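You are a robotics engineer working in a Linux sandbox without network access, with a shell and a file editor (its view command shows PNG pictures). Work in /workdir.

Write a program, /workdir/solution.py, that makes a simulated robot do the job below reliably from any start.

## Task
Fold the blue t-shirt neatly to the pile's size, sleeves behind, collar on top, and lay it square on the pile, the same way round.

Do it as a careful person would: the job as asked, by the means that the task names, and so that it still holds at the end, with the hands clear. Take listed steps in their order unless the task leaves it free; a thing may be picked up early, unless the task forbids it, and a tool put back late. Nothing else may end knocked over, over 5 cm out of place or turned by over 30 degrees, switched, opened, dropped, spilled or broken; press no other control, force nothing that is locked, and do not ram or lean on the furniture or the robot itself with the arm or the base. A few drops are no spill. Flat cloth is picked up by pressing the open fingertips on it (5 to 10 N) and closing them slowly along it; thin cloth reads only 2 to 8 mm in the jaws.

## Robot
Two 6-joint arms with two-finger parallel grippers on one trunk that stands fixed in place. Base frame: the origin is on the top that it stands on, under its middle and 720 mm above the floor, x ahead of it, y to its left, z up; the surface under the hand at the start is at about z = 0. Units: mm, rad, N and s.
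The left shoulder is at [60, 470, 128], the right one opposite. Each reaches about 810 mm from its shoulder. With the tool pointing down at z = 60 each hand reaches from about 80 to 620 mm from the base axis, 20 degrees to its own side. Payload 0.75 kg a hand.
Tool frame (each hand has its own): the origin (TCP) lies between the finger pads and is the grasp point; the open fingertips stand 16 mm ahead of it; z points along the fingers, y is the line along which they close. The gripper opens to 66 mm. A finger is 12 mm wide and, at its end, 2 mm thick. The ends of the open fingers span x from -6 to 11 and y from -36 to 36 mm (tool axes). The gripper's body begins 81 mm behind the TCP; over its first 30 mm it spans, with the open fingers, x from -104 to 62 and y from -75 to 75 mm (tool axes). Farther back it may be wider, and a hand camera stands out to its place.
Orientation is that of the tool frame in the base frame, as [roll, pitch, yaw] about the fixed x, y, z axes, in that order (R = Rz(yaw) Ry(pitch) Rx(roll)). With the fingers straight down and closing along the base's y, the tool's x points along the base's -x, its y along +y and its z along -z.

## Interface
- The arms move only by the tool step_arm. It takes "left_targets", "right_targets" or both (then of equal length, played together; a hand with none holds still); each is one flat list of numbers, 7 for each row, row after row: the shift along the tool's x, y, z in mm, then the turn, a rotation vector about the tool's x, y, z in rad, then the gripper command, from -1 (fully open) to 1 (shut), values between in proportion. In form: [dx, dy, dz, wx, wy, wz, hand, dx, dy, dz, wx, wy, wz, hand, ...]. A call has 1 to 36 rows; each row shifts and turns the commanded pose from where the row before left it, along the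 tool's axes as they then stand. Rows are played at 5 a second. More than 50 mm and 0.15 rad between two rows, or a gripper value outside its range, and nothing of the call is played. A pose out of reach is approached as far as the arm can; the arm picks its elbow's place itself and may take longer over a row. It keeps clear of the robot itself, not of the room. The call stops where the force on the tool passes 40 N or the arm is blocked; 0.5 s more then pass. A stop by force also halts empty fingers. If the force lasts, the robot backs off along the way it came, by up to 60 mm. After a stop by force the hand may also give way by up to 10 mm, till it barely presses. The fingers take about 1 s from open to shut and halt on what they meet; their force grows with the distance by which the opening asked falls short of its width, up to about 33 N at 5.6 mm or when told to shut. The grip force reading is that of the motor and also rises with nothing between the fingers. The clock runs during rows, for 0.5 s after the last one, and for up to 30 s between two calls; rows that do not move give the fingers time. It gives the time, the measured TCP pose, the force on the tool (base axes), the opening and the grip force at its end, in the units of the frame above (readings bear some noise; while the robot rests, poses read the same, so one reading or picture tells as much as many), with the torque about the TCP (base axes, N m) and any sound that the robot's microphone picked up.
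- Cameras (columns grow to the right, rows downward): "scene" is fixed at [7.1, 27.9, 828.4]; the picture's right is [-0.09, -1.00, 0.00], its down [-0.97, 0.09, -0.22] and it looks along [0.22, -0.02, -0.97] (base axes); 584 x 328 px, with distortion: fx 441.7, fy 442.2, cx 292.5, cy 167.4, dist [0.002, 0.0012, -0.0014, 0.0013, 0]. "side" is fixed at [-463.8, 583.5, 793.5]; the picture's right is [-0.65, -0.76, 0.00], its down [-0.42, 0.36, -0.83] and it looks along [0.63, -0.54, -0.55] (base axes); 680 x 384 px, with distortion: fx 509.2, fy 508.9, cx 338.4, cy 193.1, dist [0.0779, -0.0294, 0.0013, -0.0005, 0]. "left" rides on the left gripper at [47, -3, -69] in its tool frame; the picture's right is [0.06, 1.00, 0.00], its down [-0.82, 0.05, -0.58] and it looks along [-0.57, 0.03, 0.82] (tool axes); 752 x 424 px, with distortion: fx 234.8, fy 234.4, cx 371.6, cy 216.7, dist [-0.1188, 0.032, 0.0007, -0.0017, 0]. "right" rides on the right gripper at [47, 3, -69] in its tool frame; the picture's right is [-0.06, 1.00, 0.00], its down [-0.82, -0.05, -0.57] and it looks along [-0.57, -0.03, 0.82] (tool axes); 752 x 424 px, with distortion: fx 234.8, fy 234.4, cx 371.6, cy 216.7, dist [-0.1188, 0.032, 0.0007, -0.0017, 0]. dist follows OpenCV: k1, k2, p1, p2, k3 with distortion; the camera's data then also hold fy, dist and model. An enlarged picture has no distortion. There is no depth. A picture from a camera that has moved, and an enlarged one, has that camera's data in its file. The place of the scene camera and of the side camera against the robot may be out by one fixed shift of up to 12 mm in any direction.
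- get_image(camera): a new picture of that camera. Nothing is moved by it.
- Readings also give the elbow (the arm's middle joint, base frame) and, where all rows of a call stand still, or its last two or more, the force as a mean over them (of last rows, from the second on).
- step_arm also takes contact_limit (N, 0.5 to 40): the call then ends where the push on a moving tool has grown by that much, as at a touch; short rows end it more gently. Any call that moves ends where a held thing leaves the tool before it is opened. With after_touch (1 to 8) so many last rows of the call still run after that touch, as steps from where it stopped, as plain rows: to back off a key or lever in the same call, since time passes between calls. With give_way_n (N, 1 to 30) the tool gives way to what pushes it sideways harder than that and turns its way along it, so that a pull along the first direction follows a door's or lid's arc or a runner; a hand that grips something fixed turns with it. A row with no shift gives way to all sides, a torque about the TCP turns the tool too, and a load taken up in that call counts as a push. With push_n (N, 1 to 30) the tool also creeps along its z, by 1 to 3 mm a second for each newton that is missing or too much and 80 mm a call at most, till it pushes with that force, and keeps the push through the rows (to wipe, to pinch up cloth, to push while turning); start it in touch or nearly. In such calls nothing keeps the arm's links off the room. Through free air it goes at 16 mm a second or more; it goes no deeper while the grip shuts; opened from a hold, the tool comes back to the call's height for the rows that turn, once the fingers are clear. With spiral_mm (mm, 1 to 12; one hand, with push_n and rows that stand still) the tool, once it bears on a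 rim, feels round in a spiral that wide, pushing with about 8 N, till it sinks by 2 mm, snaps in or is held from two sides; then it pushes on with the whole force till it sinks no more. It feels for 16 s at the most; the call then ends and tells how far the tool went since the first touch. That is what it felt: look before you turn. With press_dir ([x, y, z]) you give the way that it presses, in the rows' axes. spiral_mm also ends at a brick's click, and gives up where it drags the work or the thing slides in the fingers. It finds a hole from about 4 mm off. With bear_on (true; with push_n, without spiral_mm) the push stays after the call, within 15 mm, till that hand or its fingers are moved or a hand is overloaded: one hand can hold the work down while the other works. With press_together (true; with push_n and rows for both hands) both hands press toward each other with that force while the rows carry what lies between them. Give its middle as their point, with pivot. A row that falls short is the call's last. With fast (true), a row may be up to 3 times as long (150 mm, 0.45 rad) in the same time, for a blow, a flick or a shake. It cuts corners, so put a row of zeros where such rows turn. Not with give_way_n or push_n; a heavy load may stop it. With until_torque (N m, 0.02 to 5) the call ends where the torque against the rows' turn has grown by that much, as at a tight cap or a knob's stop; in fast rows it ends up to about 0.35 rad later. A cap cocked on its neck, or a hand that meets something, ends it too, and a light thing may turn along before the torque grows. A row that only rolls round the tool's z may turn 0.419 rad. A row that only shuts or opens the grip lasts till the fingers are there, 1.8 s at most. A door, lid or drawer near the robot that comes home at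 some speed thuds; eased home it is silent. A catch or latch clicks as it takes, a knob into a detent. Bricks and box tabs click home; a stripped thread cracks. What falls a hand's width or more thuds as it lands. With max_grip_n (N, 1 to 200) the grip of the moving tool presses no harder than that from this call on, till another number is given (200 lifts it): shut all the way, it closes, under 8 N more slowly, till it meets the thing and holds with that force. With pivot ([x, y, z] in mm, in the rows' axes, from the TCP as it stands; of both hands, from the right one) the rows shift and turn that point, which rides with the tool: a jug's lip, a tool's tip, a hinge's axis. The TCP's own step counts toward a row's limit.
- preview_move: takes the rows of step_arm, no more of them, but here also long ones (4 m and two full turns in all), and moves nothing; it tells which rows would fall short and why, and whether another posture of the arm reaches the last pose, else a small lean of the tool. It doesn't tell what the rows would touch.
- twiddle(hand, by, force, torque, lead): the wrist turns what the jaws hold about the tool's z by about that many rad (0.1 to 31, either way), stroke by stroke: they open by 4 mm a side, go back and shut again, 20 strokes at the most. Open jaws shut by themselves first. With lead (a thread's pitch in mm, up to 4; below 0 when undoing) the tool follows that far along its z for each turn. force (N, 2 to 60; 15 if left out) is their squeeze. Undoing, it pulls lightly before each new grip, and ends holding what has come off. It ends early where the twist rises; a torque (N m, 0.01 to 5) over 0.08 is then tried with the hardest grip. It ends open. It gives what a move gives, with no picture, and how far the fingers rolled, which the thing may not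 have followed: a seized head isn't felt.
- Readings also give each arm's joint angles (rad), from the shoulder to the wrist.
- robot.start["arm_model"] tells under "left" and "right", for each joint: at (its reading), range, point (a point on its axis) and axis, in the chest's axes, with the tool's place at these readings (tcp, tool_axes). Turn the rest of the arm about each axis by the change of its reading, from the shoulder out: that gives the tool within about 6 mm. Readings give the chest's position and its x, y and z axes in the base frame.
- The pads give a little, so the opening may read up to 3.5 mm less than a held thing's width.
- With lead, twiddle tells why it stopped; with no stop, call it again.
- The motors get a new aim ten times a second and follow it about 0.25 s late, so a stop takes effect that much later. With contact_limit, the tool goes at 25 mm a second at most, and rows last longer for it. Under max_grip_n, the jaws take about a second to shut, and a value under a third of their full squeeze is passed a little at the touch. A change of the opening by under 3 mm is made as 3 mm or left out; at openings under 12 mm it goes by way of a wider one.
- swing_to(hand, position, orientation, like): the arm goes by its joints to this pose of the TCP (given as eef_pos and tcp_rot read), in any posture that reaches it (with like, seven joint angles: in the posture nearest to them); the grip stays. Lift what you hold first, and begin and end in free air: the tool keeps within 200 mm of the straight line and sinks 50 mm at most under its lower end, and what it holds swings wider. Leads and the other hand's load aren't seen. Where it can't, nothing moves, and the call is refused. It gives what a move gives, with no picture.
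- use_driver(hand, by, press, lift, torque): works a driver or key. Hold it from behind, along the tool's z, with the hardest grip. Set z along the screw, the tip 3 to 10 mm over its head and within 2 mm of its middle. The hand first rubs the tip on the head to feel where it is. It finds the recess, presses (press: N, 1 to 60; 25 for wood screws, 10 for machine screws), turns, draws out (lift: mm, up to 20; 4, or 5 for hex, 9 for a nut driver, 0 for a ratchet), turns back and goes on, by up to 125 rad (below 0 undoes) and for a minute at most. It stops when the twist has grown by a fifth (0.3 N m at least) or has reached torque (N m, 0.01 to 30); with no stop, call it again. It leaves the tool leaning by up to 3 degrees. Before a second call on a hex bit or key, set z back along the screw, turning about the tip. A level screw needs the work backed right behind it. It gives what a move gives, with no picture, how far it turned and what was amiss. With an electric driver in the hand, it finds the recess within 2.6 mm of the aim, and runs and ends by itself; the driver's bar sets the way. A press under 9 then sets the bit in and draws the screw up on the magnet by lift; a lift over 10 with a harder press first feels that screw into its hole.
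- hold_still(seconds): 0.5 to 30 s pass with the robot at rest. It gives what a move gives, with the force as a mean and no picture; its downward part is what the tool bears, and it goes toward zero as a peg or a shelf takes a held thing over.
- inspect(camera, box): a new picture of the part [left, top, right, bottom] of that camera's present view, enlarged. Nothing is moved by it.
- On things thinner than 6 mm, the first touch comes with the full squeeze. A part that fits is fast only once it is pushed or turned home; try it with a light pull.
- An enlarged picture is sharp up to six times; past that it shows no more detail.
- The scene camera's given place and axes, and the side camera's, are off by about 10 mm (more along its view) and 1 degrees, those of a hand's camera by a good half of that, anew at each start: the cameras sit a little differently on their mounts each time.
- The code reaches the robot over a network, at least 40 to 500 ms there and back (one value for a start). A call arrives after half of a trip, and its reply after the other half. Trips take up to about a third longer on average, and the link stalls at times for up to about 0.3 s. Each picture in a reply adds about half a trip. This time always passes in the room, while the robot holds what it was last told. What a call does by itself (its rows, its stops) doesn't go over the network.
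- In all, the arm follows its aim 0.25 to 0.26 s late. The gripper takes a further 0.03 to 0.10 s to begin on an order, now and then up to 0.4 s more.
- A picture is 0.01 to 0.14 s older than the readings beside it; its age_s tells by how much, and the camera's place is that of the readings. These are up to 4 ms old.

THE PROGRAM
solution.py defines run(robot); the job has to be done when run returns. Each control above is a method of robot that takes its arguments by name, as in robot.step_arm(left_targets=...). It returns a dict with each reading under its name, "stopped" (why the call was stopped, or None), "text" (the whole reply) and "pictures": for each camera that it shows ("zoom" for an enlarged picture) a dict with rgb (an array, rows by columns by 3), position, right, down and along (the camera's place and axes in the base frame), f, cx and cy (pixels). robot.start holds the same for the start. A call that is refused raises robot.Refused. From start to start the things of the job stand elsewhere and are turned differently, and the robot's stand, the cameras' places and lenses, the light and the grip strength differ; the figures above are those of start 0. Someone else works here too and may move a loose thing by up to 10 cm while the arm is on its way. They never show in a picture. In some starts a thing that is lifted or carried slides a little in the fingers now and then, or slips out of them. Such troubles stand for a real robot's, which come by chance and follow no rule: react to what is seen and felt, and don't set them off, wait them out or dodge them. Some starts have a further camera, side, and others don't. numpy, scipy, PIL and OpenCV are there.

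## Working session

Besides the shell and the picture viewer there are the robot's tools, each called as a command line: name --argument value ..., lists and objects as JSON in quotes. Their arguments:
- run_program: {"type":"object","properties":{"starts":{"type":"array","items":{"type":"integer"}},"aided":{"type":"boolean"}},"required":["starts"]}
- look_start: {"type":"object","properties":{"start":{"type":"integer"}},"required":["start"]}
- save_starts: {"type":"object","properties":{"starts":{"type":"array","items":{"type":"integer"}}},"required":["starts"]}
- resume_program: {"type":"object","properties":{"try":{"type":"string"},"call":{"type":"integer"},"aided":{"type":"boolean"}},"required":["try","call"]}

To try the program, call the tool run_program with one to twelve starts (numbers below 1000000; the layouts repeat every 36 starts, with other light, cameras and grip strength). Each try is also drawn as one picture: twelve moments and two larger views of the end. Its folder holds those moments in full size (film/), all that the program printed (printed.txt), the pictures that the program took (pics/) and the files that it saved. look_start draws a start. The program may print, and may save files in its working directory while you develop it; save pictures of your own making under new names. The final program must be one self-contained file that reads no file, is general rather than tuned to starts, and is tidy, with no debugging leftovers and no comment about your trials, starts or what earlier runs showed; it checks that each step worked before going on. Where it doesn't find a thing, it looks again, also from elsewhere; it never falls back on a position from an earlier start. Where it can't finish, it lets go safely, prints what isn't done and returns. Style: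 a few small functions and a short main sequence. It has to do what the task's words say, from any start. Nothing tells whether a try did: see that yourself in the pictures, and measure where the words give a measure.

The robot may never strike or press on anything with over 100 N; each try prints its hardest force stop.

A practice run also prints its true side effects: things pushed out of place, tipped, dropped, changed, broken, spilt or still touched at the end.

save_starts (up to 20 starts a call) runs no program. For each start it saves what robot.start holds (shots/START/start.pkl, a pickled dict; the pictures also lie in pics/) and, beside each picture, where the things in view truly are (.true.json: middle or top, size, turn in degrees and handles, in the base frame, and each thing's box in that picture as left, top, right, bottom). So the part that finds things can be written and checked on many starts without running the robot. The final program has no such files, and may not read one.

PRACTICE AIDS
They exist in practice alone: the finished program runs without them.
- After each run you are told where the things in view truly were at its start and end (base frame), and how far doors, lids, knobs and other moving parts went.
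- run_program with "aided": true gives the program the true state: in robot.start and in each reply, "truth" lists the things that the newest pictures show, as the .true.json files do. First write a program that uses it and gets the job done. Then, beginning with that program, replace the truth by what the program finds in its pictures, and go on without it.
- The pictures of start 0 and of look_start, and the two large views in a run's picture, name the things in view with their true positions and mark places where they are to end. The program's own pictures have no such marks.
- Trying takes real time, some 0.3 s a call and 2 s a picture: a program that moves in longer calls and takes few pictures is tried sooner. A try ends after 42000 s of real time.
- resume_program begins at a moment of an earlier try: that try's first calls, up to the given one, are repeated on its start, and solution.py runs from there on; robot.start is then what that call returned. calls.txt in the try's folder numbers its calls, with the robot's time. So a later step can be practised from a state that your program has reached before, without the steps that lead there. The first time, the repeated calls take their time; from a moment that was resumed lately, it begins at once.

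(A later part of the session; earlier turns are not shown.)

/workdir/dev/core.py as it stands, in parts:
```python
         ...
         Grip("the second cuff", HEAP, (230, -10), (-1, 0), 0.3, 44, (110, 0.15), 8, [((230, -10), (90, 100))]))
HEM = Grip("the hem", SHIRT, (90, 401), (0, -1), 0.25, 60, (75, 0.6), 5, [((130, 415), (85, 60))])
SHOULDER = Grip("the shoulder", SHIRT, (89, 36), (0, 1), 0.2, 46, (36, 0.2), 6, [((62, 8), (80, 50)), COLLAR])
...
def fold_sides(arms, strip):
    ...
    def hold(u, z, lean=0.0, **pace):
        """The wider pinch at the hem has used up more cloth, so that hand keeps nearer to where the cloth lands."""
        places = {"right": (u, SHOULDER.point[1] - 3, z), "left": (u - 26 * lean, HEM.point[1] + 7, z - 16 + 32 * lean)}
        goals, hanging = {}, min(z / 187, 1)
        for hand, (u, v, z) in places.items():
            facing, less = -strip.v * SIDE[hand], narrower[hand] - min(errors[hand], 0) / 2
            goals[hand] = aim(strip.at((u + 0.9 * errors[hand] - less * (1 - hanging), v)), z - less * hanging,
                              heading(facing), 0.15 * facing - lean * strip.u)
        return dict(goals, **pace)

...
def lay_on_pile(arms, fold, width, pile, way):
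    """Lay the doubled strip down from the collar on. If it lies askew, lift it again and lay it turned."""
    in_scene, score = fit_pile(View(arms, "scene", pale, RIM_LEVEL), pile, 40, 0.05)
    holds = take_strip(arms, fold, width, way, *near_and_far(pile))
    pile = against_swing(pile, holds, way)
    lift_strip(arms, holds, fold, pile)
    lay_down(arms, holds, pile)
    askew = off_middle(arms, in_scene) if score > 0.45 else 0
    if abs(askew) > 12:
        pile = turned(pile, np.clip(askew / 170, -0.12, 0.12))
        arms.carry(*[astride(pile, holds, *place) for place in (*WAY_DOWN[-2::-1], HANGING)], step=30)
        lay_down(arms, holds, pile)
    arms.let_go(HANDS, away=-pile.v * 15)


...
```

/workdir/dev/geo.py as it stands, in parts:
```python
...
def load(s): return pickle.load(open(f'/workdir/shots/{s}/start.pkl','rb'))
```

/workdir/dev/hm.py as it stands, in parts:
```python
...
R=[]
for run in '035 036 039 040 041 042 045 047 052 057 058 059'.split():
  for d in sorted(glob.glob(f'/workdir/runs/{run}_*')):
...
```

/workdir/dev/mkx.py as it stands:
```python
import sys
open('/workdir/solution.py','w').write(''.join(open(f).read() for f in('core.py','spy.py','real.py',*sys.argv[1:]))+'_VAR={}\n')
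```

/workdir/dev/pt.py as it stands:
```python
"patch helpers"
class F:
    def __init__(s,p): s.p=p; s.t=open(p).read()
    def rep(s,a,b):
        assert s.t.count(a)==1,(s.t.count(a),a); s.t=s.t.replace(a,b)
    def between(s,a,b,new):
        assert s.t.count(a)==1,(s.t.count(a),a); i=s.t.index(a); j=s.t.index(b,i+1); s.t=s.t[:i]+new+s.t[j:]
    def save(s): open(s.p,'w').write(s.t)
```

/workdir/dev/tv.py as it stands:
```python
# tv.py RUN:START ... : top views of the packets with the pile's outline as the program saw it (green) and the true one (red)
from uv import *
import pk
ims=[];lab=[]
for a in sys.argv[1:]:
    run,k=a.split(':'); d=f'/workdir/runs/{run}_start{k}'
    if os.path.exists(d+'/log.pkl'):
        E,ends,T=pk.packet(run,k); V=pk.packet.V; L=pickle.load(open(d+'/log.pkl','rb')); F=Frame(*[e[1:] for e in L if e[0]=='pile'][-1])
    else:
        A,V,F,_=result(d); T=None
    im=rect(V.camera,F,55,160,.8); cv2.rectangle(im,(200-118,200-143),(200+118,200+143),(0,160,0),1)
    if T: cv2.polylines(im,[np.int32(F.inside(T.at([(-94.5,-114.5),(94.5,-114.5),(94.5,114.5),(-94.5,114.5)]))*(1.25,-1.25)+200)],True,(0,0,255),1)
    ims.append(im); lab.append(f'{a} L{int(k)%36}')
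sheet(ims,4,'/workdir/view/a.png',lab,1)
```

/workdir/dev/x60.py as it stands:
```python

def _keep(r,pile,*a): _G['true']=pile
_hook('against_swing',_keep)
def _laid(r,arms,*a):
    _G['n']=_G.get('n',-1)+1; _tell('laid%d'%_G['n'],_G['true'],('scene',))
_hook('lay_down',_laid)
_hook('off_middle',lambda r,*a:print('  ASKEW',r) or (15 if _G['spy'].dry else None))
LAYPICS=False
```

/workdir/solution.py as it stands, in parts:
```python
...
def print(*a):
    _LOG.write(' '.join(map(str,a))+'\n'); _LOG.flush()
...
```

run_program --starts '[545,581,617,558,594,557,593,563,599,531,567,551]' --aided true

```text
start 545: the program ran to its end; ended at 215 s after 138 calls; force stops 0; side effects: none; picture: runs/060_start545/film.png
truly, at the start (base frame, mm): blue t-shirt middle [161.0, -160.0, 25.0], its own corners (two of the hem, then the upper outer ends) [[201.0, -168.0, 2.0], [153.0, -126.0, 39.0], [122.0, -58.0, 18.0], [229.0, -255.0, 1.0]], the middle of its top edge [34.0, -127.0, 5.0], 23% lying open; folded t-shirt middle [140.0, 219.0, 31.0], turned 62.0 degrees; folded t-shirt middle [132.0, 216.0, 10.0], turned 59.0 degrees
truly, at the end (base frame, mm): blue t-shirt middle [151.0, 213.0, 55.0], its own corners (two of the hem, then the upper outer ends) [[41.0, 200.0, 47.0], [111.0, 292.0, 52.0], [85.0, 280.0, 48.0], [119.0, 259.0, 58.0]], the middle of its top edge [30.0, 252.0, 43.0], 31% lying open; folded t-shirt middle [140.0, 219.0, 31.0], turned 62.0 degrees; folded t-shirt middle [132.0, 216.0, 10.0], turned 59.0 degrees

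start 581: the program ran to its end; ended at 227 s after 147 calls; force stops 0; side effects: none; picture: runs/060_start581/film.png
truly, at the start (base frame, mm): blue t-shirt middle [161.0, -160.0, 25.0], its own corners (two of the hem, then the upper outer ends) [[201.0, -168.0, 2.0], [153.0, -126.0, 39.0], [122.0, -58.0, 18.0], [229.0, -255.0, 1.0]], the middle of its top edge [34.0, -127.0, 5.0], 23% lying open; folded t-shirt middle [140.0, 219.0, 31.0], turned 62.0 degrees; folded t-shirt middle [132.0, 216.0, 10.0], turned 59.0 degrees
truly, at the end (base frame, mm): blue t-shirt middle [155.0, 213.0, 57.0], its own corners (two of the hem, then the upper outer ends) [[65.0, 228.0, 43.0], [151.0, 295.0, 48.0], [107.0, 264.0, 45.0], [124.0, 248.0, 54.0]], the middle of its top edge [40.0, 264.0, 43.0], 31% lying open; folded t-shirt middle [140.0, 219.0, 31.0], turned 62.0 degrees; folded t-shirt middle [132.0, 216.0, 10.0], turned 59.0 degrees

start 617: the program ran to its end; ended at 204 s after 137 calls; force stops 0; side effects: none; picture: runs/060_start617/film.png
truly, at the start (base frame, mm): blue t-shirt middle [161.0, -160.0, 25.0], its own corners (two of the hem, then the upper outer ends) [[201.0, -168.0, 2.0], [153.0, -126.0, 39.0], [122.0, -58.0, 18.0], [229.0, -255.0, 1.0]], the middle of its top edge [34.0, -127.0, 5.0], 23% lying open; folded t-shirt middle [140.0, 219.0, 31.0], turned 62.0 degrees; folded t-shirt middle [132.0, 216.0, 10.0], turned 59.0 degrees
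truly, at the end (base frame, mm): blue t-shirt middle [147.0, 216.0, 54.0], its own corners (two of the hem, then the upper outer ends) [[68.0, 214.0, 47.0], [124.0, 292.0, 49.0], [72.0, 220.0, 44.0], [103.0, 272.0, 52.0]], the middle of its top edge [35.0, 278.0, 39.0], 31% lying open; folded t-shirt middle [140.0, 219.0, 31.0], turned 62.0 degrees; folded t-shirt middle [132.0, 216.0, 10.0], turned 59.0 degrees

start 558: the program ran to its end; ended at 216 s after 136 calls; force stops 0; side effects: none; picture: runs/060_start558/film.png
truly, at the start (base frame, mm): blue t-shirt middle [160.0, -99.0, 25.0], its own corners (two of the hem, then the upper outer ends) [[193.0, -123.0, 2.0], [167.0, -65.0, 39.0], [168.0, 10.0, 18.0], [181.0, -214.0, 1.0]], the middle of its top edge [60.0, -15.0, 5.0], 23% lying open; folded t-shirt middle [213.0, 203.0, 31.0], turned 118.0 degrees; folded t-shirt middle [207.0, 199.0, 10.0], turned 115.0 degrees
truly, at the end (base frame, mm): blue t-shirt middle [221.0, 212.0, 56.0], its own corners (two of the hem, then the upper outer ends) [[174.0, 135.0, 55.0], [137.0, 251.0, 55.0], [156.0, 173.0, 44.0], [154.0, 201.0, 56.0]], the middle of its top edge [116.0, 140.0, 42.0], 32% lying open; folded t-shirt middle [213.0, 203.0, 31.0], turned 118.0 degrees; folded t-shirt middle [207.0, 199.0, 10.0], turned 115.0 degrees

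start 594: the program ran to its end; ended at 200 s after 138 calls; force stops 0; side effects: none; picture: runs/060_start594/film.png
truly, at the start (base frame, mm): blue t-shirt middle [160.0, -99.0, 25.0], its own corners (two of the hem, then the upper outer ends) [[193.0, -123.0, 2.0], [167.0, -65.0, 39.0], [168.0, 10.0, 18.0], [181.0, -214.0, 1.0]], the middle of its top edge [60.0, -15.0, 5.0], 23% lying open; folded t-shirt middle [213.0, 203.0, 31.0], turned 118.0 degrees; folded t-shirt middle [207.0, 199.0, 10.0], turned 115.0 degrees
truly, at the end (base frame, mm): blue t-shirt middle [224.0, 212.0, 55.0], its own corners (two of the hem, then the upper outer ends) [[194.0, 154.0, 48.0], [129.0, 289.0, 40.0], [144.0, 203.0, 43.0], [153.0, 184.0, 53.0]], the middle of its top edge [116.0, 141.0, 43.0], 33% lying open; folded t-shirt middle [213.0, 203.0, 31.0], turned 118.0 degrees; folded t-shirt middle [207.0, 199.0, 10.0], turned 115.0 degrees

start 557: the program ran to its end; ended at 239 s after 138 calls; force stops 0; side effects: none; picture: runs/060_start557/film.png
truly, at the start (base frame, mm): blue t-shirt middle [286.0, 87.0, 25.0], its own corners (two of the hem, then the upper outer ends) [[247.0, 97.0, 2.0], [293.0, 53.0, 39.0], [322.0, -16.0, 18.0], [221.0, 185.0, 1.0]], the middle of its top edge [412.0, 50.0, 5.0], 23% lying open; folded t-shirt middle [220.0, -252.0, 31.0], turned -56.0 degrees; folded t-shirt middle [225.0, -247.0, 10.0], turned -59.0 degrees
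truly, at the end (base frame, mm): blue t-shirt middle [210.0, -261.0, 58.0], its own corners (two of the hem, then the upper outer ends) [[253.0, -164.0, 48.0], [290.0, -258.0, 60.0], [250.0, -218.0, 72.0], [270.0, -243.0, 53.0]], the middle of its top edge [307.0, -199.0, 43.0], 28% lying open; folded t-shirt middle [220.0, -252.0, 31.0], turned -56.0 degrees; folded t-shirt middle [225.0, -247.0, 10.0], turned -59.0 degrees

start 593: the program ran to its end; ended at 209 s after 136 calls; force stops 0; side effects: none; picture: runs/060_start593/film.png
truly, at the start (base frame, mm): blue t-shirt middle [286.0, 87.0, 25.0], its own corners (two of the hem, then the upper outer ends) [[247.0, 97.0, 2.0], [293.0, 53.0, 39.0], [322.0, -16.0, 18.0], [221.0, 185.0, 1.0]], the middle of its top edge [412.0, 50.0, 5.0], 23% lying open; folded t-shirt middle [220.0, -252.0, 31.0], turned -56.0 degrees; folded t-shirt middle [225.0, -247.0, 10.0], turned -59.0 degrees
truly, at the end (base frame, mm): blue t-shirt middle [205.0, -261.0, 57.0], its own corners (two of the hem, then the upper outer ends) [[250.0, -212.0, 51.0], [281.0, -257.0, 59.0], [252.0, -215.0, 66.0], [256.0, -239.0, 53.0]], the middle of its top edge [304.0, -190.0, 44.0], 30% lying open; folded t-shirt middle [220.0, -253.0, 31.0], turned -56.0 degrees; folded t-shirt middle [225.0, -247.0, 10.0], turned -59.0 degrees

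start 563: the program ran to its end; ended at 209 s after 136 calls; force stops 0; side effects: none; picture: runs/060_start563/film.png
truly, at the start (base frame, mm): blue t-shirt middle [205.0, 48.0, 25.0], its own corners (two of the hem, then the upper outer ends) [[167.0, 62.0, 2.0], [208.0, 14.0, 39.0], [229.0, -59.0, 18.0], [152.0, 152.0, 1.0]], the middle of its top edge [326.0, -3.0, 5.0], 22% lying open; folded t-shirt middle [71.0, -211.0, 31.0], turned -106.0 degrees
truly, at the end (base frame, mm): blue t-shirt middle [57.0, -204.0, 57.0], its own corners (two of the hem, then the upper outer ends) [[145.0, -154.0, 47.0], [93.0, -239.0, 46.0], [132.0, -183.0, 59.0], [97.0, -248.0, 45.0]], the middle of its top edge [177.0, -244.0, 43.0], 29% lying open; folded t-shirt middle [71.0, -210.0, 31.0], turned -106.0 degrees; folded t-shirt middle [81.0, -210.0, 10.0], turned -109.0 degrees

start 599: the program ran to its end; ended at 208 s after 136 calls; force stops 0; side effects: none; picture: runs/060_start599/film.png
truly, at the start (base frame, mm): blue t-shirt middle [205.0, 48.0, 25.0], its own corners (two of the hem, then the upper outer ends) [[167.0, 62.0, 2.0], [208.0, 14.0, 39.0], [229.0, -59.0, 18.0], [152.0, 152.0, 1.0]], the middle of its top edge [326.0, -3.0, 5.0], 22% lying open; folded t-shirt middle [71.0, -211.0, 31.0], turned -106.0 degrees
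truly, at the end (base frame, mm): blue t-shirt middle [59.0, -203.0, 56.0], its own corners (two of the hem, then the upper outer ends) [[132.0, -173.0, 53.0], [106.0, -263.0, 53.0], [126.0, -177.0, 67.0], [122.0, -246.0, 43.0]], the middle of its top edge [175.0, -240.0, 48.0], 29% lying open; folded t-shirt middle [71.0, -210.0, 31.0], turned -106.0 degrees; folded t-shirt middle [81.0, -210.0, 10.0], turned -109.0 degrees

start 531: the program ran to its end; ended at 261 s after 144 calls; force stops 0; side effects: none; picture: runs/060_start531/film.png
truly, at the start (base frame, mm): blue t-shirt middle [226.0, -88.0, 25.0], its own corners (two of the hem, then the upper outer ends) [[255.0, -116.0, 2.0], [237.0, -55.0, 38.0], [248.0, 19.0, 18.0], [231.0, -205.0, 1.0]], the middle of its top edge [137.0, 9.0, 5.0], 23% lying open; folded t-shirt middle [260.0, 229.0, 31.0], turned 103.0 degrees; folded t-shirt middle [250.0, 216.0, 10.0], turned 100.0 degrees
truly, at the end (base frame, mm): blue t-shirt middle [271.0, 230.0, 54.0], its own corners (two of the hem, then the upper outer ends) [[212.0, 154.0, 46.0], [193.0, 246.0, 46.0], [208.0, 198.0, 43.0], [202.0, 235.0, 52.0]], the middle of its top edge [151.0, 197.0, 43.0], 32% lying open; folded t-shirt middle [260.0, 229.0, 31.0], turned 103.0 degrees; folded t-shirt middle [250.0, 216.0, 10.0], turned 100.0 degrees

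start 567: the program ran to its end; ended at 217 s after 138 calls; force stops 0; side effects: none; picture: runs/060_start567/film.png
truly, at the start (base frame, mm): blue t-shirt middle [226.0, -88.0, 25.0], its own corners (two of the hem, then the upper outer ends) [[255.0, -116.0, 2.0], [237.0, -55.0, 38.0], [248.0, 19.0, 18.0], [232.0, -205.0, 1.0]], the middle of its top edge [137.0, 9.0, 5.0], 23% lying open; folded t-shirt middle [260.0, 229.0, 31.0], turned 103.0 degrees; folded t-shirt middle [250.0, 216.0, 10.0], turned 100.0 degrees
truly, at the end (base frame, mm): blue t-shirt middle [275.0, 233.0, 59.0], its own corners (two of the hem, then the upper outer ends) [[203.0, 190.0, 46.0], [220.0, 236.0, 57.0], [239.0, 201.0, 47.0], [220.0, 271.0, 77.0]], the middle of its top edge [159.0, 202.0, 43.0], 27% lying open; folded t-shirt middle [260.0, 229.0, 31.0], turned 103.0 degrees; folded t-shirt middle [250.0, 216.0, 10.0], turned 100.0 degrees

start 551: the program ran to its end; ended at 250 s after 141 calls; force stops 0; side effects: none; picture: runs/060_start551/film.png
truly, at the start (base frame, mm): blue t-shirt middle [199.0, -123.0, 25.0], its own corners (two of the hem, then the upper outer ends) [[228.0, -151.0, 2.0], [210.0, -90.0, 39.0], [221.0, -16.0, 18.0], [205.0, -240.0, 1.0]], the middle of its top edge [110.0, -26.0, 5.0], 23% lying open; folded t-shirt middle [127.0, 233.0, 31.0], turned 117.0 degrees; folded t-shirt middle [121.0, 228.0, 10.0], turned 115.0 degrees
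truly, at the end (base frame, mm): blue t-shirt middle [142.0, 241.0, 58.0], its own corners (two of the hem, then the upper outer ends) [[112.0, 159.0, 57.0], [98.0, 251.0, 51.0], [93.0, 238.0, 43.0], [72.0, 261.0, 66.0]], the middle of its top edge [34.0, 175.0, 43.0], 29% lying open; folded t-shirt middle [127.0, 233.0, 31.0], turned 117.0 degrees; folded t-shirt middle [121.0, 228.0, 10.0], turned 115.0 degrees
```

```bash
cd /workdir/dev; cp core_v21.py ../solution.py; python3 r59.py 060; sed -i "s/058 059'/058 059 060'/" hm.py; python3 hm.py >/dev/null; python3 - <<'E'
import pickle
R=pickle.load(open('/tmp/hm.pkl','rb')); K=list(R[0]); print(' '.join(k.rjust(6) for k in K))
for r in sorted([r for r in R if r['L'] in(5,18,17,23,27,11) and r['run']>='045'],key=lambda r:(r['L'],r['run'])): print(' '.join(('%6.1f'%r[k] if k[0] in 'g' or k=='hemgrip' else '%6d'%float(r[k])) for k in K))
E
python3 tv.py $(for k in 545 581 617 558 594 557 593 563 599 531 567 551; do echo 060:$k; done)
```

```text
531 L27 pile 0.60 inj [] askew [17] c  17/ 18 m  15 w 203 hem -52  49 -> c  -5/ -6 m   4 w 204 hem -61  33 | strip hem -33 34 grip N/F [5.8, 6.1] | final [180 186 193 203 206 203] [103 103] [116 111] []
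545 L 5 pile 0.66 inj [] askew [-8] c -19/-25 m  -1 w 222 hem -60  53 | strip hem -44 21 grip N/F [5.5, 5.1] | final [185 192 203 217 218 214] [113 105] [113 114] ["Not done: the shirt's size, edges or collar are more than 25 mm from where they belong"]
551 L11 pile 0.76 inj [] askew [-5] c  -8/-14 m  -1 w 180 hem -59  28 | strip hem -35 26 grip N/F [5.3, 5.7] | final [174 182 185 180 178 180] [95 94] [122 104] []
557 L17 pile 0.72 inj [] askew [10] c   2/ 12 m   8 w 185 hem -56  42 | strip hem -14 53 grip N/F [8.4, 6.5] | final [175 178 184 187 187 188] [92 96] [115  99] []
558 L18 pile 0.66 inj [] askew [4] c  -6/ -4 m   8 w 196 hem -38  77 | strip hem -29 31 grip N/F [5.5, 5.5] | final [187 191 198 204 204 203] [ 99 106] [113 115] []
563 L23 pile 0.70 inj [] askew [9] c   4/ 10 m   9 w 171 hem -75  21 | strip hem -18 35 grip N/F [6.7, 5.9] | final [166 176 184 194 177 175] [101  94] [115 110] []
567 L27 pile 0.20 inj [] askew [] c  -2/-50 m -44 w  89 hem -23  17 | strip hem -23 10 grip N/F [6.5, 6.5] | final [169 172 175 182 182 175] [91 93] [116 101] []
581 L 5 pile 0.70 inj [] askew [-15] c -11/-18 m -13 w 196 hem -37  75 -> c  -2/-13 m  -2 w 204 hem -23  75 | strip hem -41 13 grip N/F [6.4, 6.4] | final [195 200 208 216 213 204] [112 105] [114 108] []
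593 L17 pile 0.72 inj [] askew [-5] c  -5/  3 m  -9 w 191 hem -17  38 | strip hem -12 47 grip N/F [6.5, 5.9] | final [180 185 190 189 187 183] [100  95] [118 102] []
594 L18 pile 0.76 inj [] askew [-9] c -10/-10 m  -8 w 202 hem -38 111 | strip hem -28 35 grip N/F [6.4, 5.8] | final [193 198 209 201 204 204] [103 115] [114 116] ["Not done: the shirt's size, edges or collar are more than 25 mm from where they belong"]
599 L23 pile 0.68 inj [] askew [-2] c   1/  0 m  -4 w 194 hem -51  41 | strip hem -7 46 grip N/F [6.7, 5.6] | final [170 177 181 193 157 162] [102  91] [114 108] []
617 L 5 pile 0.62 inj [] askew [4] c   3/  6 m   3 w 202 hem -37  58 | strip hem -38 38 grip N/F [6.5, 5.9] | final [180 185 190 196 201 199] [102  99] [111 116] []
   run      k      L      A  held0  heldv  heldz  free0  edgeH  edgeF  held1  free1     gH     gF hemgrip
    45    365      5      0     59   -205      3     11    105     77    125     73    5.5    5.5    4.0
    47    365      5      0     33   -199      2     27     97     85     63     56    5.3    6.1    3.6
    47    401      5      0     49   -199      2     10    105     70     79     55    6.0    5.8    3.4
    52    437      5      0     46   -198      2     16    104     75     75     53    6.5    6.1    3.8
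    52    473      5      0     49   -199      2     21    104     71     69     43    5.3    5.9    3.6
    57    509      5      0     59   -196      2     19     94     79     70     48    6.0    7.0    3.6
    58    437      5      0     53   -197      2     10    114     68     60     65    6.1    6.8    4.2
    60    545      5      0     44   -205      2     21     97     65     60     53    5.1    5.5    3.5
    60    581      5      0     41   -198      2     13    103     71     37     75    6.4    6.4    3.6
    60    617      5      0     38   -199      2     38     99     88     37     58    5.9    6.5    3.6
    45    335     11      0     32   -196      3     12     97     77     46     31    6.1    5.8    3.7
    47    407     11      0     43   -199      3     11     98     80     49     26    5.9    5.9    3.5
    57    515     11      0     29   -195      2     26     93     82     36      2    6.1    7.9    3.4
    58    515     11      0     69   -186      2      8    104     65     54     33    6.1    6.4    3.4
    60    551     11      0     35   -200      3     26     92     81     59     28    5.7    5.3    3.4
    47    413     17      1     63   -192      2     18    100     86     97     22    6.8    7.2    4.8
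    58    413     17      1     80   -181      1     20     97     89     71     42    6.3    7.1    4.0
    59    521     17      1     51   -200      2     20     94     89     23     30    7.0    6.2    4.0
    60    557     17      1     53   -194      2     14     91     81     42     56    8.4    6.5    4.1
    60    593     17      1     47   -197      2     12    104     80     38     17    6.5    5.9    4.0
    45    378     18      0     59   -196     13     10    100     79     85     51    4.8    5.5    3.9
    47    306     18      0     43   -192      2     15    104     57     47     46    6.2    4.3    3.1
    47    378     18      0     52   -190      2     28    105     59     47     42    5.7    6.0    3.1
    47    414     18      0     46   -193      2     22    105     64     54     11    5.4    5.8    3.2
    52    450     18      0     43   -198      2      9    107     69     60     40    5.6    5.9    3.4
    57    486     18      0     52   -191      2     39     98     85     30     34    5.9    5.9    3.3
    58    450     18      0     45   -193      2     17    104     75     52     50    5.3    6.5    3.4
    59    522     18      0     67   -187      2     18    104     78     19     62    5.9    7.4    3.7
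    60    558     18      0     29   -198      2     31     96     65     38     77    5.5    5.5    3.8
    60    594     18      0     28   -182      2     35     96     74     38    111    5.8    6.4    3.7
    58    275     23      1     79   -186      2     39    100     65     77     68    6.7    7.4    4.1
    59    527     23      1     69   -194      2     22     98     72    130     41    6.5    6.8    4.4
    60    563     23      1     35   -192      2     18    100     76     21     75    6.7    5.9    4.4
    60    599     23      1     46   -198      2      7    104     66     41     51    6.7    5.6    3.9
    45    387     27      0     38   -197      2     45     99     87     52     48    5.6    5.4    3.1
    52    423     27      0     31   -188      2     32     98     78     38     31    6.1    6.6    3.4
    58    351     27      0     34   -194      2     30    100     67     39     50    5.7    5.9    3.0
    60    531     27      0     33   -197      4     34     87     94     52     49    6.1    5.8    4.3
    60    567     27      0     23   -199      2     10     89     78     23     17    6.5    6.5    3.7
```

View /workdir/view/a.png

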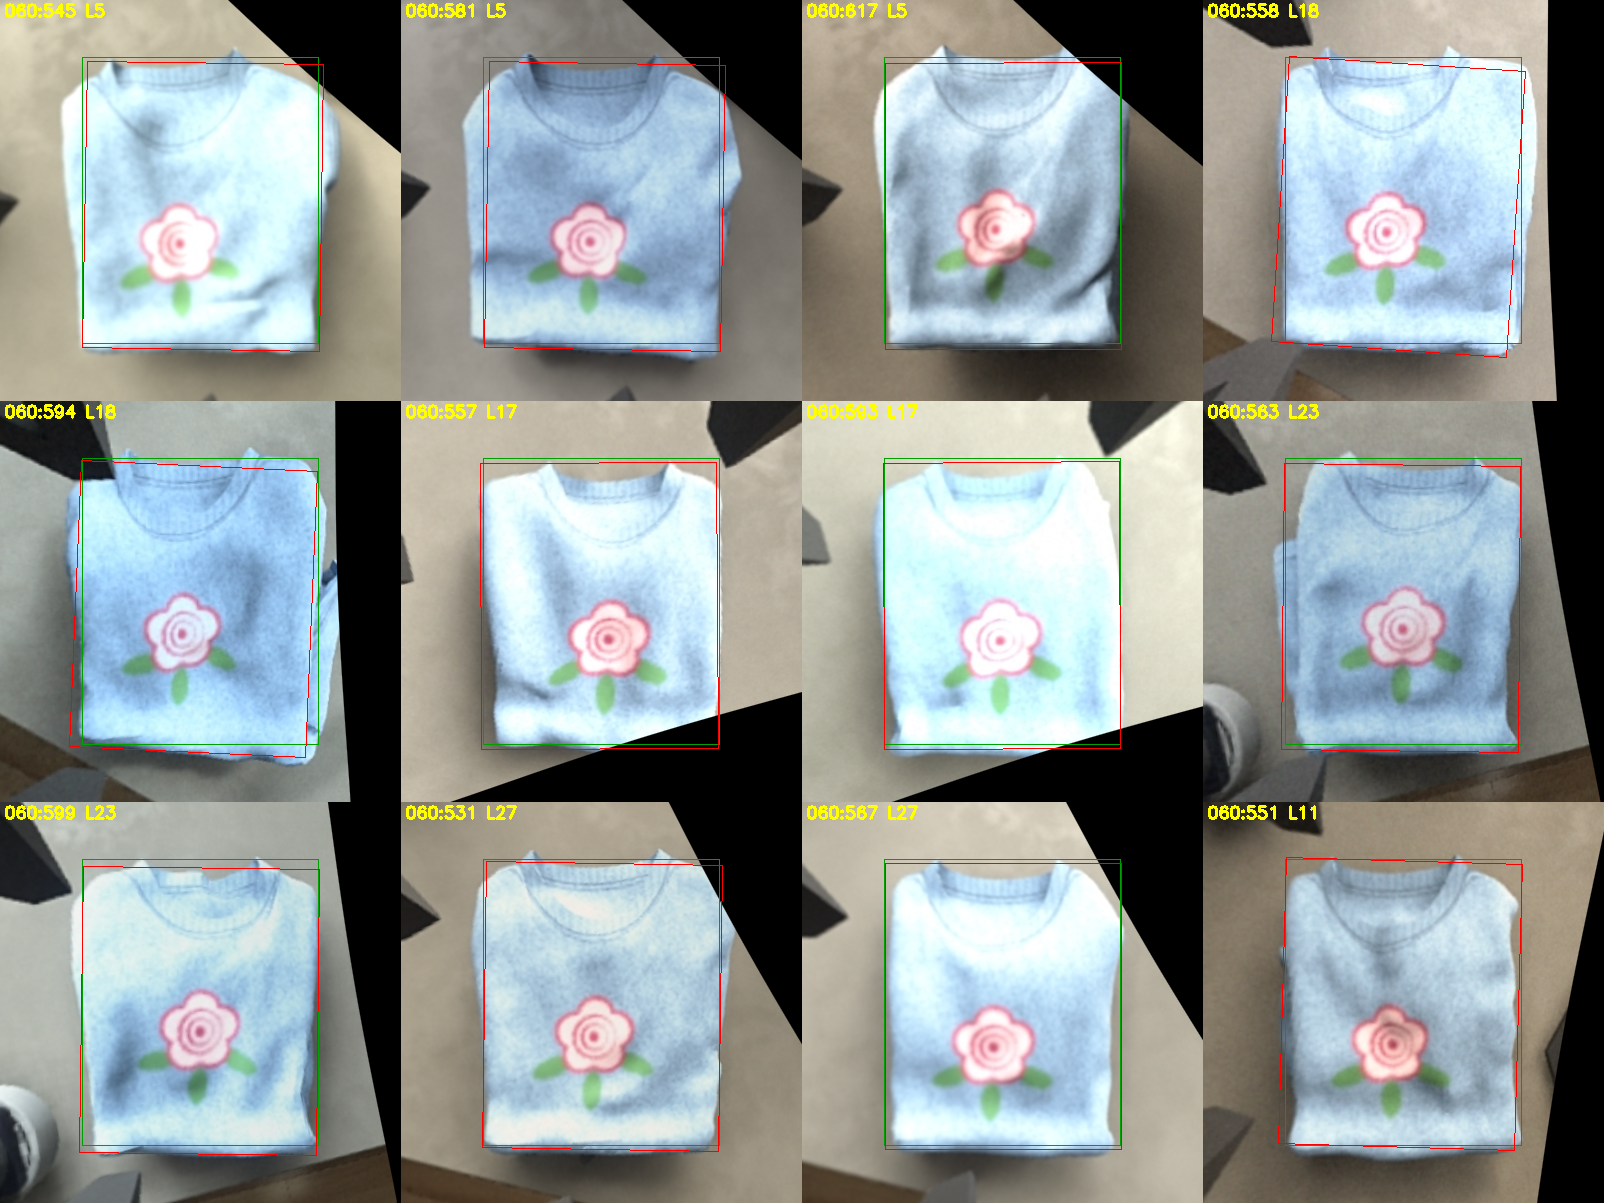

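```bash
cd /workdir/dev; python3 - <<'E'
from pt import F
f=F('core.py')
f.rep('SHIRT, (90, 401)','SHIRT, (93, 401)')
f.rep('(u - 26 * lean, HEM.point[1] + 7, z - 16 + 32 * lean)','(u - 20 * lean, HEM.point[1] + 7, z - 13 + 26 * lean)')
f.rep('if abs(askew) > 12:','if abs(askew) > 14:')
f.save()
E
cp core.py core_v24.py; python3 mkx.py x60.py; python3 fake.py 3 2>/dev/null; grep -c CRASH /tmp/log.txt; cp core.py ../solution.py; awk 'length>120' core.py; python3 -m pyflakes core.py 2>&1 | head; grep -n "PILE_TOP\|FOLDED_LENGTH" core.py
```

```text
0
python3.13: No module named pyflakes
25:STRIP_WIDTH, STRIP_LENGTH, FOLDED_LENGTH = 172, 422, 229
48:PILE_SIZE, RIM_LEVEL, PILE_TOP = (189, 224), 35, 42
763:    expected = collar + along * (FOLDED_LENGTH - 2)
807:    folded_end = (0, -FOLDED_LENGTH / 2)
843:    view = View(arms, "scene", blue_or_glare, PILE_TOP + 8)
878:        if misfit(look_at_pile(arms, near_and_far(pile)[0], pile, *NEAR_VIEWS[0], colour, PILE_TOP + 15), pile) <= 25:
```

run_program --starts '[600,601,602,603,604,605,606,607,608,609,610,611]'

```text
start 600: the program ran to its end; ended at 246 s after 127 calls; force stops 0; side effects: none; picture: runs/061_start600/film.png
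truly, at the start (base frame, mm): blue t-shirt middle [260.0, 79.0, 25.0], its own corners (two of the hem, then the upper outer ends) [[220.0, 85.0, 2.0], [270.0, 45.0, 39.0], [303.0, -22.0, 18.0], [189.0, 171.0, 1.0]], the middle of its top edge [388.0, 50.0, 5.0], 23% lying open; folded t-shirt middle [144.0, -235.0, 31.0], turned -92.0 degrees; folded t-shirt middle [154.0, -234.0, 10.0], turned -94.0 degrees
truly, at the end (base frame, mm): blue t-shirt middle [133.0, -230.0, 58.0], its own corners (two of the hem, then the upper outer ends) [[198.0, -198.0, 45.0], [187.0, -272.0, 63.0], [200.0, -223.0, 61.0], [178.0, -238.0, 43.0]], the middle of its top edge [254.0, -242.0, 43.0], 30% lying open; folded t-shirt middle [144.0, -235.0, 31.0], turned -92.0 degrees; folded t-shirt middle [154.0, -234.0, 10.0], turned -94.0 degrees

start 601: the program ran to its end; ended at 237 s after 124 calls; force stops 0; side effects: none; picture: runs/061_start601/film.png
truly, at the start (base frame, mm): blue t-shirt middle [175.0, 124.0, 25.0], its own corners (two of the hem, then the upper outer ends) [[142.0, 148.0, 2.0], [167.0, 90.0, 39.0], [165.0, 15.0, 18.0], [155.0, 239.0, 1.0]], the middle of its top edge [274.0, 39.0, 5.0], 23% lying open; folded t-shirt middle [175.0, -244.0, 31.0], turned -56.0 degrees; folded t-shirt middle [180.0, -239.0, 10.0], turned -58.0 degrees
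truly, at the end (base frame, mm): blue t-shirt middle [163.0, -252.0, 56.0], its own corners (two of the hem, then the upper outer ends) [[194.0, -179.0, 57.0], [246.0, -250.0, 57.0], [205.0, -206.0, 68.0], [221.0, -236.0, 57.0]], the middle of its top edge [252.0, -166.0, 43.0], 30% lying open; folded t-shirt middle [171.0, -246.0, 31.0], turned -56.0 degrees; folded t-shirt middle [179.0, -240.0, 10.0], turned -58.0 degrees

start 602: the program ran to its end; ended at 204 s after 124 calls; force stops 0; side effects: none; picture: runs/061_start602/film.png
truly, at the start (base frame, mm): blue t-shirt middle [175.0, -92.0, 25.0], its own corners (two of the hem, then the upper outer ends) [[206.0, -119.0, 2.0], [185.0, -59.0, 39.0], [193.0, 16.0, 18.0], [186.0, -209.0, 1.0]], the middle of its top edge [82.0, 1.0, 5.0], 22% lying open; folded t-shirt middle [235.0, 181.0, 31.0], turned 83.0 degrees; folded t-shirt middle [225.0, 184.0, 10.0], turned 81.0 degrees
truly, at the end (base frame, mm): blue t-shirt middle [246.0, 186.0, 58.0], its own corners (two of the hem, then the upper outer ends) [[161.0, 145.0, 54.0], [207.0, 217.0, 50.0], [197.0, 219.0, 42.0], [200.0, 243.0, 61.0]], the middle of its top edge [123.0, 215.0, 43.0], 29% lying open; folded t-shirt middle [235.0, 181.0, 31.0], turned 83.0 degrees; folded t-shirt middle [225.0, 184.0, 10.0], turned 81.0 degrees

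start 603: the program ran to its end; ended at 194 s after 124 calls; force stops 0; side effects: none; picture: runs/061_start603/film.png
truly, at the start (base frame, mm): blue t-shirt middle [226.0, -88.0, 25.0], its own corners (two of the hem, then the upper outer ends) [[255.0, -116.0, 2.0], [237.0, -55.0, 38.0], [248.0, 19.0, 18.0], [231.0, -205.0, 1.0]], the middle of its top edge [137.0, 9.0, 5.0], 23% lying open; folded t-shirt middle [260.0, 229.0, 31.0], turned 103.0 degrees; folded t-shirt middle [250.0, 216.0, 10.0], turned 100.0 degrees
truly, at the end (base frame, mm): blue t-shirt middle [273.0, 234.0, 57.0], its own corners (two of the hem, then the upper outer ends) [[198.0, 182.0, 46.0], [208.0, 235.0, 48.0], [208.0, 211.0, 46.0], [211.0, 276.0, 69.0]], the middle of its top edge [156.0, 195.0, 43.0], 29% lying open; folded t-shirt middle [260.0, 229.0, 31.0], turned 103.0 degrees; folded t-shirt middle [250.0, 216.0, 10.0], turned 100.0 degrees

start 604: the program ran to its end; ended at 206 s after 124 calls; force stops 0; side effects: none; picture: runs/061_start604/film.png
truly, at the start (base frame, mm): blue t-shirt middle [178.0, -77.0, 25.0], its own corners (two of the hem, then the upper outer ends) [[213.0, -97.0, 2.0], [180.0, -42.0, 39.0], [172.0, 32.0, 18.0], [212.0, -189.0, 1.0]], the middle of its top edge [68.0, -6.0, 5.0], 22% lying open; folded t-shirt middle [273.0, 261.0, 31.0], turned 65.0 degrees; folded t-shirt middle [264.0, 257.0, 10.0], turned 63.0 degrees
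truly, at the end (base frame, mm): blue t-shirt middle [284.0, 252.0, 58.0], its own corners (two of the hem, then the upper outer ends) [[213.0, 260.0, 43.0], [243.0, 293.0, 50.0], [257.0, 326.0, 43.0], [224.0, 303.0, 63.0]], the middle of its top edge [178.0, 305.0, 43.0], 28% lying open; folded t-shirt middle [273.0, 261.0, 31.0], turned 65.0 degrees; folded t-shirt middle [264.0, 257.0, 10.0], turned 63.0 degrees

start 605: the program ran to its end; ended at 193 s after 124 calls; force stops 0; side effects: none; picture: runs/061_start605/film.png
truly, at the start (base frame, mm): blue t-shirt middle [203.0, -7.0, 25.0], its own corners (two of the hem, then the upper outer ends) [[240.0, -23.0, 2.0], [202.0, 28.0, 39.0], [186.0, 101.0, 18.0], [249.0, -114.0, 1.0]], the middle of its top edge [86.0, 52.0, 5.0], 23% lying open; folded t-shirt middle [243.0, 286.0, 31.0], turned 114.0 degrees; folded t-shirt middle [235.0, 279.0, 10.0], turned 112.0 degrees
truly, at the end (base frame, mm): blue t-shirt middle [247.0, 286.0, 57.0], its own corners (two of the hem, then the upper outer ends) [[198.0, 255.0, 48.0], [188.0, 288.0, 49.0], [198.0, 265.0, 43.0], [199.0, 278.0, 60.0]], the middle of its top edge [131.0, 242.0, 37.0], 30% lying open; folded t-shirt middle [243.0, 286.0, 31.0], turned 114.0 degrees; folded t-shirt middle [235.0, 279.0, 10.0], turned 112.0 degrees

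start 606: the program ran to its end; ended at 194 s after 124 calls; force stops 0; side effects: none; picture: runs/061_start606/film.png
truly, at the start (base frame, mm): blue t-shirt middle [230.0, -38.0, 25.0], its own corners (two of the hem, then the upper outer ends) [[263.0, -61.0, 2.0], [236.0, -4.0, 39.0], [237.0, 72.0, 18.0], [253.0, -152.0, 1.0]], the middle of its top edge [129.0, 45.0, 5.0], 23% lying open; folded t-shirt middle [220.0, 252.0, 31.0], turned 63.0 degrees; folded t-shirt middle [211.0, 248.0, 10.0], turned 61.0 degrees
truly, at the end (base frame, mm): blue t-shirt middle [230.0, 253.0, 56.0], its own corners (two of the hem, then the upper outer ends) [[151.0, 256.0, 45.0], [188.0, 316.0, 46.0], [167.0, 265.0, 43.0], [192.0, 299.0, 64.0]], the middle of its top edge [123.0, 303.0, 43.0], 29% lying open; folded t-shirt middle [220.0, 252.0, 31.0], turned 63.0 degrees; folded t-shirt middle [211.0, 248.0, 10.0], turned 61.0 degrees

start 607: the program ran to its end; ended at 215 s after 124 calls; force stops 0; side effects: none; picture: runs/061_start607/film.png
truly, at the start (base frame, mm): blue t-shirt middle [188.0, -22.0, 25.0], its own corners (two of the hem, then the upper outer ends) [[226.0, -35.0, 2.0], [184.0, 12.0, 38.0], [162.0, 84.0, 18.0], [242.0, -126.0, 1.0]], the middle of its top edge [66.0, 28.0, 5.0], 23% lying open; folded t-shirt middle [154.0, 226.0, 31.0], turned 94.0 degrees; folded t-shirt middle [142.0, 220.0, 10.0], turned 91.0 degrees
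truly, at the end (base frame, mm): blue t-shirt middle [167.0, 234.0, 57.0], its own corners (two of the hem, then the upper outer ends) [[99.0, 192.0, 43.0], [112.0, 267.0, 45.0], [115.0, 240.0, 43.0], [95.0, 259.0, 52.0]], the middle of its top edge [42.0, 237.0, 43.0], 28% lying open; folded t-shirt middle [154.0, 226.0, 31.0], turned 94.0 degrees; folded t-shirt middle [142.0, 220.0, 10.0], turned 91.0 degrees

start 608: the program ran to its end; ended at 204 s after 131 calls; force stops 0; side effects: none; picture: runs/061_start608/film.png
truly, at the start (base frame, mm): blue t-shirt middle [210.0, -68.0, 25.0], its own corners (two of the hem, then the upper outer ends) [[246.0, -87.0, 2.0], [213.0, -33.0, 39.0], [204.0, 41.0, 18.0], [247.0, -179.0, 1.0]], the middle of its top edge [99.0, 2.0, 5.0], 22% lying open; folded t-shirt middle [153.0, 180.0, 31.0], turned 81.0 degrees; folded t-shirt middle [143.0, 183.0, 10.0], turned 78.0 degrees
truly, at the end (base frame, mm): blue t-shirt middle [162.0, 177.0, 55.0], its own corners (two of the hem, then the upper outer ends) [[97.0, 143.0, 43.0], [98.0, 231.0, 45.0], [111.0, 168.0, 44.0], [118.0, 203.0, 71.0]], the middle of its top edge [42.0, 199.0, 43.0], 31% lying open; folded t-shirt middle [153.0, 180.0, 31.0], turned 81.0 degrees; folded t-shirt middle [143.0, 183.0, 10.0], turned 78.0 degrees

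start 609: the program ran to its end; ended at 192 s after 124 calls; force stops 0; side effects: none; picture: runs/061_start609/film.png
truly, at the start (base frame, mm): blue t-shirt middle [159.0, -124.0, 25.0], its own corners (two of the hem, then the upper outer ends) [[199.0, -128.0, 2.0], [148.0, -91.0, 38.0], [113.0, -26.0, 16.0], [234.0, -213.0, 1.0]], the middle of its top edge [30.0, -100.0, 5.0], 22% lying open; folded t-shirt middle [81.0, 218.0, 31.0], turned 62.0 degrees
truly, at the end (base frame, mm): blue t-shirt middle [96.0, 210.0, 57.0], its own corners (two of the hem, then the upper outer ends) [[-2.0, 194.0, 47.0], [80.0, 288.0, 47.0], [41.0, 236.0, 47.0], [34.0, 254.0, 51.0]], the middle of its top edge [-10.0, 266.0, 43.0], 31% lying open; folded t-shirt middle [81.0, 218.0, 31.0], turned 62.0 degrees; folded t-shirt middle [72.0, 215.0, 10.0], turned 59.0 degrees

start 610: the program ran to its end; ended at 197 s after 124 calls; force stops 0; side effects: none; picture: runs/061_start610/film.png
truly, at the start (base frame, mm): blue t-shirt middle [190.0, 74.0, 25.0], its own corners (two of the hem, then the upper outer ends) [[153.0, 89.0, 2.0], [192.0, 39.0, 39.0], [209.0, -34.0, 18.0], [143.0, 181.0, 1.0]], the middle of its top edge [308.0, 16.0, 5.0], 22% lying open; folded t-shirt middle [197.0, -167.0, 31.0], turned -76.0 degrees; folded t-shirt middle [207.0, -154.0, 10.0], turned -78.0 degrees
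truly, at the end (base frame, mm): blue t-shirt middle [191.0, -168.0, 55.0], its own corners (two of the hem, then the upper outer ends) [[235.0, -100.0, 48.0], [248.0, -190.0, 51.0], [247.0, -122.0, 58.0], [259.0, -173.0, 42.0]], the middle of its top edge [315.0, -147.0, 36.0], 31% lying open; folded t-shirt middle [197.0, -167.0, 31.0], turned -76.0 degrees; folded t-shirt middle [207.0, -154.0, 10.0], turned -78.0 degrees

start 611: the program ran to its end; ended at 239 s after 127 calls; force stops 0; side effects: none; picture: runs/061_start611/film.png
truly, at the start (base frame, mm): blue t-shirt middle [240.0, 9.0, 25.0], its own corners (two of the hem, then the upper outer ends) [[200.0, 16.0, 2.0], [250.0, -25.0, 39.0], [282.0, -92.0, 18.0], [170.0, 102.0, 1.0]], the middle of its top edge [368.0, -21.0, 5.0], 23% lying open; folded t-shirt middle [228.0, -244.0, 31.0], turned -60.0 degrees; folded t-shirt middle [233.0, -239.0, 10.0], turned -63.0 degrees
truly, at the end (base frame, mm): blue t-shirt middle [218.0, -251.0, 59.0], its own corners (two of the hem, then the upper outer ends) [[263.0, -194.0, 47.0], [292.0, -253.0, 54.0], [276.0, -219.0, 67.0], [264.0, -218.0, 44.0]], the middle of its top edge [323.0, -197.0, 43.0], 30% lying open; folded t-shirt middle [227.0, -244.0, 31.0], turned -60.0 degrees; folded t-shirt middle [233.0, -239.0, 10.0], turned -63.0 degrees
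```

```bash
cd /workdir/dev; timeout 500 python3 cs.py 061; python3 uv.py 061
```

```text
A L24 061 600 strip  98  86 (0.90) packet 110  82 (0.89) collar at   8 fold  98  86 turn  -2 | off strip   6 packet  14
A L25 061 601 strip  84  91 (0.88) packet  77 111 (0.91) collar at -20 fold  81  94 turn   5 | off strip  -3 packet -16
A L34 061 610 strip  67  82 (0.83) packet  96  88 (0.59) collar at  10 fold  76  88 turn   0 | off strip  -7 packet   4
A L35 061 611 strip  84  84 (0.89) packet  84 101 (0.80) collar at  -4 fold  94  88 turn  -8 | off strip   0 packet  -8
B L26 061 602 strip  85  93 (0.76) packet  96  78 (0.90) collar at  16 fold  80  87 turn  -2 | off strip  -4 packet   8
B L27 061 603 strip  90  91 (0.78) packet  82 105 (0.92) collar at  -6 fold  91  82 turn   0 | off strip   0 packet -11
B L28 061 604 strip  93  84 (0.92) packet 100  87 (0.89) collar at   1 fold  89  90 turn  -2 | off strip   4 packet   6
B L29 061 605 strip  93  91 (0.85) packet  98  92 (0.92) collar at   9 fold  99  75 turn  -5 | off strip   0 packet   3
B L30 061 606 strip  84  97 (0.91) packet  98 108 (0.87) collar at   4 fold  77 101 turn  -2 | off strip  -6 packet  -5
B L31 061 607 strip  88  79 (0.86) packet 111  76 (0.91) collar at  24 fold  81  93 turn  -2 | off strip   4 packet  17
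B L32 061 608 strip 102  86 (0.86) packet  48  29 (0.69) collar at   6 fold  88  89 turn  -2 | off strip   8 packet   9
B L33 061 609 strip  80 110 (0.85) packet  94  99 (0.90) collar at   3 fold  86  89 turn   0 | off strip -14 packet  -2
061 600 A fit 0.73 widths [184 187 192 193 193 193] extent [103  91] 194 ends [122 111] 233 
061 601 A fit 0.68 widths [175 180 186 191 192 187] extent [99 94] 193 ends [122 107] 229 
061 602 B fit 0.63 widths [167 172 190 180 179 172] extent [ 90 100] 190 ends [119 109] 228 
061 603 B fit 0.71 widths [173 178 187 198 196 181] extent [ 92 106] 198 ends [120 109] 229 
061 604 B fit 0.73 widths [179 175 186 195 193 183] extent [103  92] 195 ends [120 105] 225 
061 605 B fit 0.73 widths [174 182 191 204 206 177] extent [100 106] 206 ends [113 119] 232 
061 606 B fit 0.64 widths [178 193 205 211 210 204] extent [ 96 115] 211 ends [122 111] 233 
061 607 B fit 0.73 widths [174 185 192 192 190 186] extent [ 89 104] 193 ends [124 109] 233 
061 608 B fit 0.73 widths [177 185 198 125  59  97] extent [ 99 105] 204 ends [120 104] 224 
061 609 B fit 0.61 widths [175 185 199 201 199 188] extent [ 97 104] 201 ends [121  99] 220 
061 610 A fit 0.57 widths [164 180 187 185 186 184] extent [94 99] 193 ends [118 112] 230 
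061 611 A fit 0.63 widths [182 186 190 190 188 184] extent [94 97] 191 ends [120 108] 228 
```

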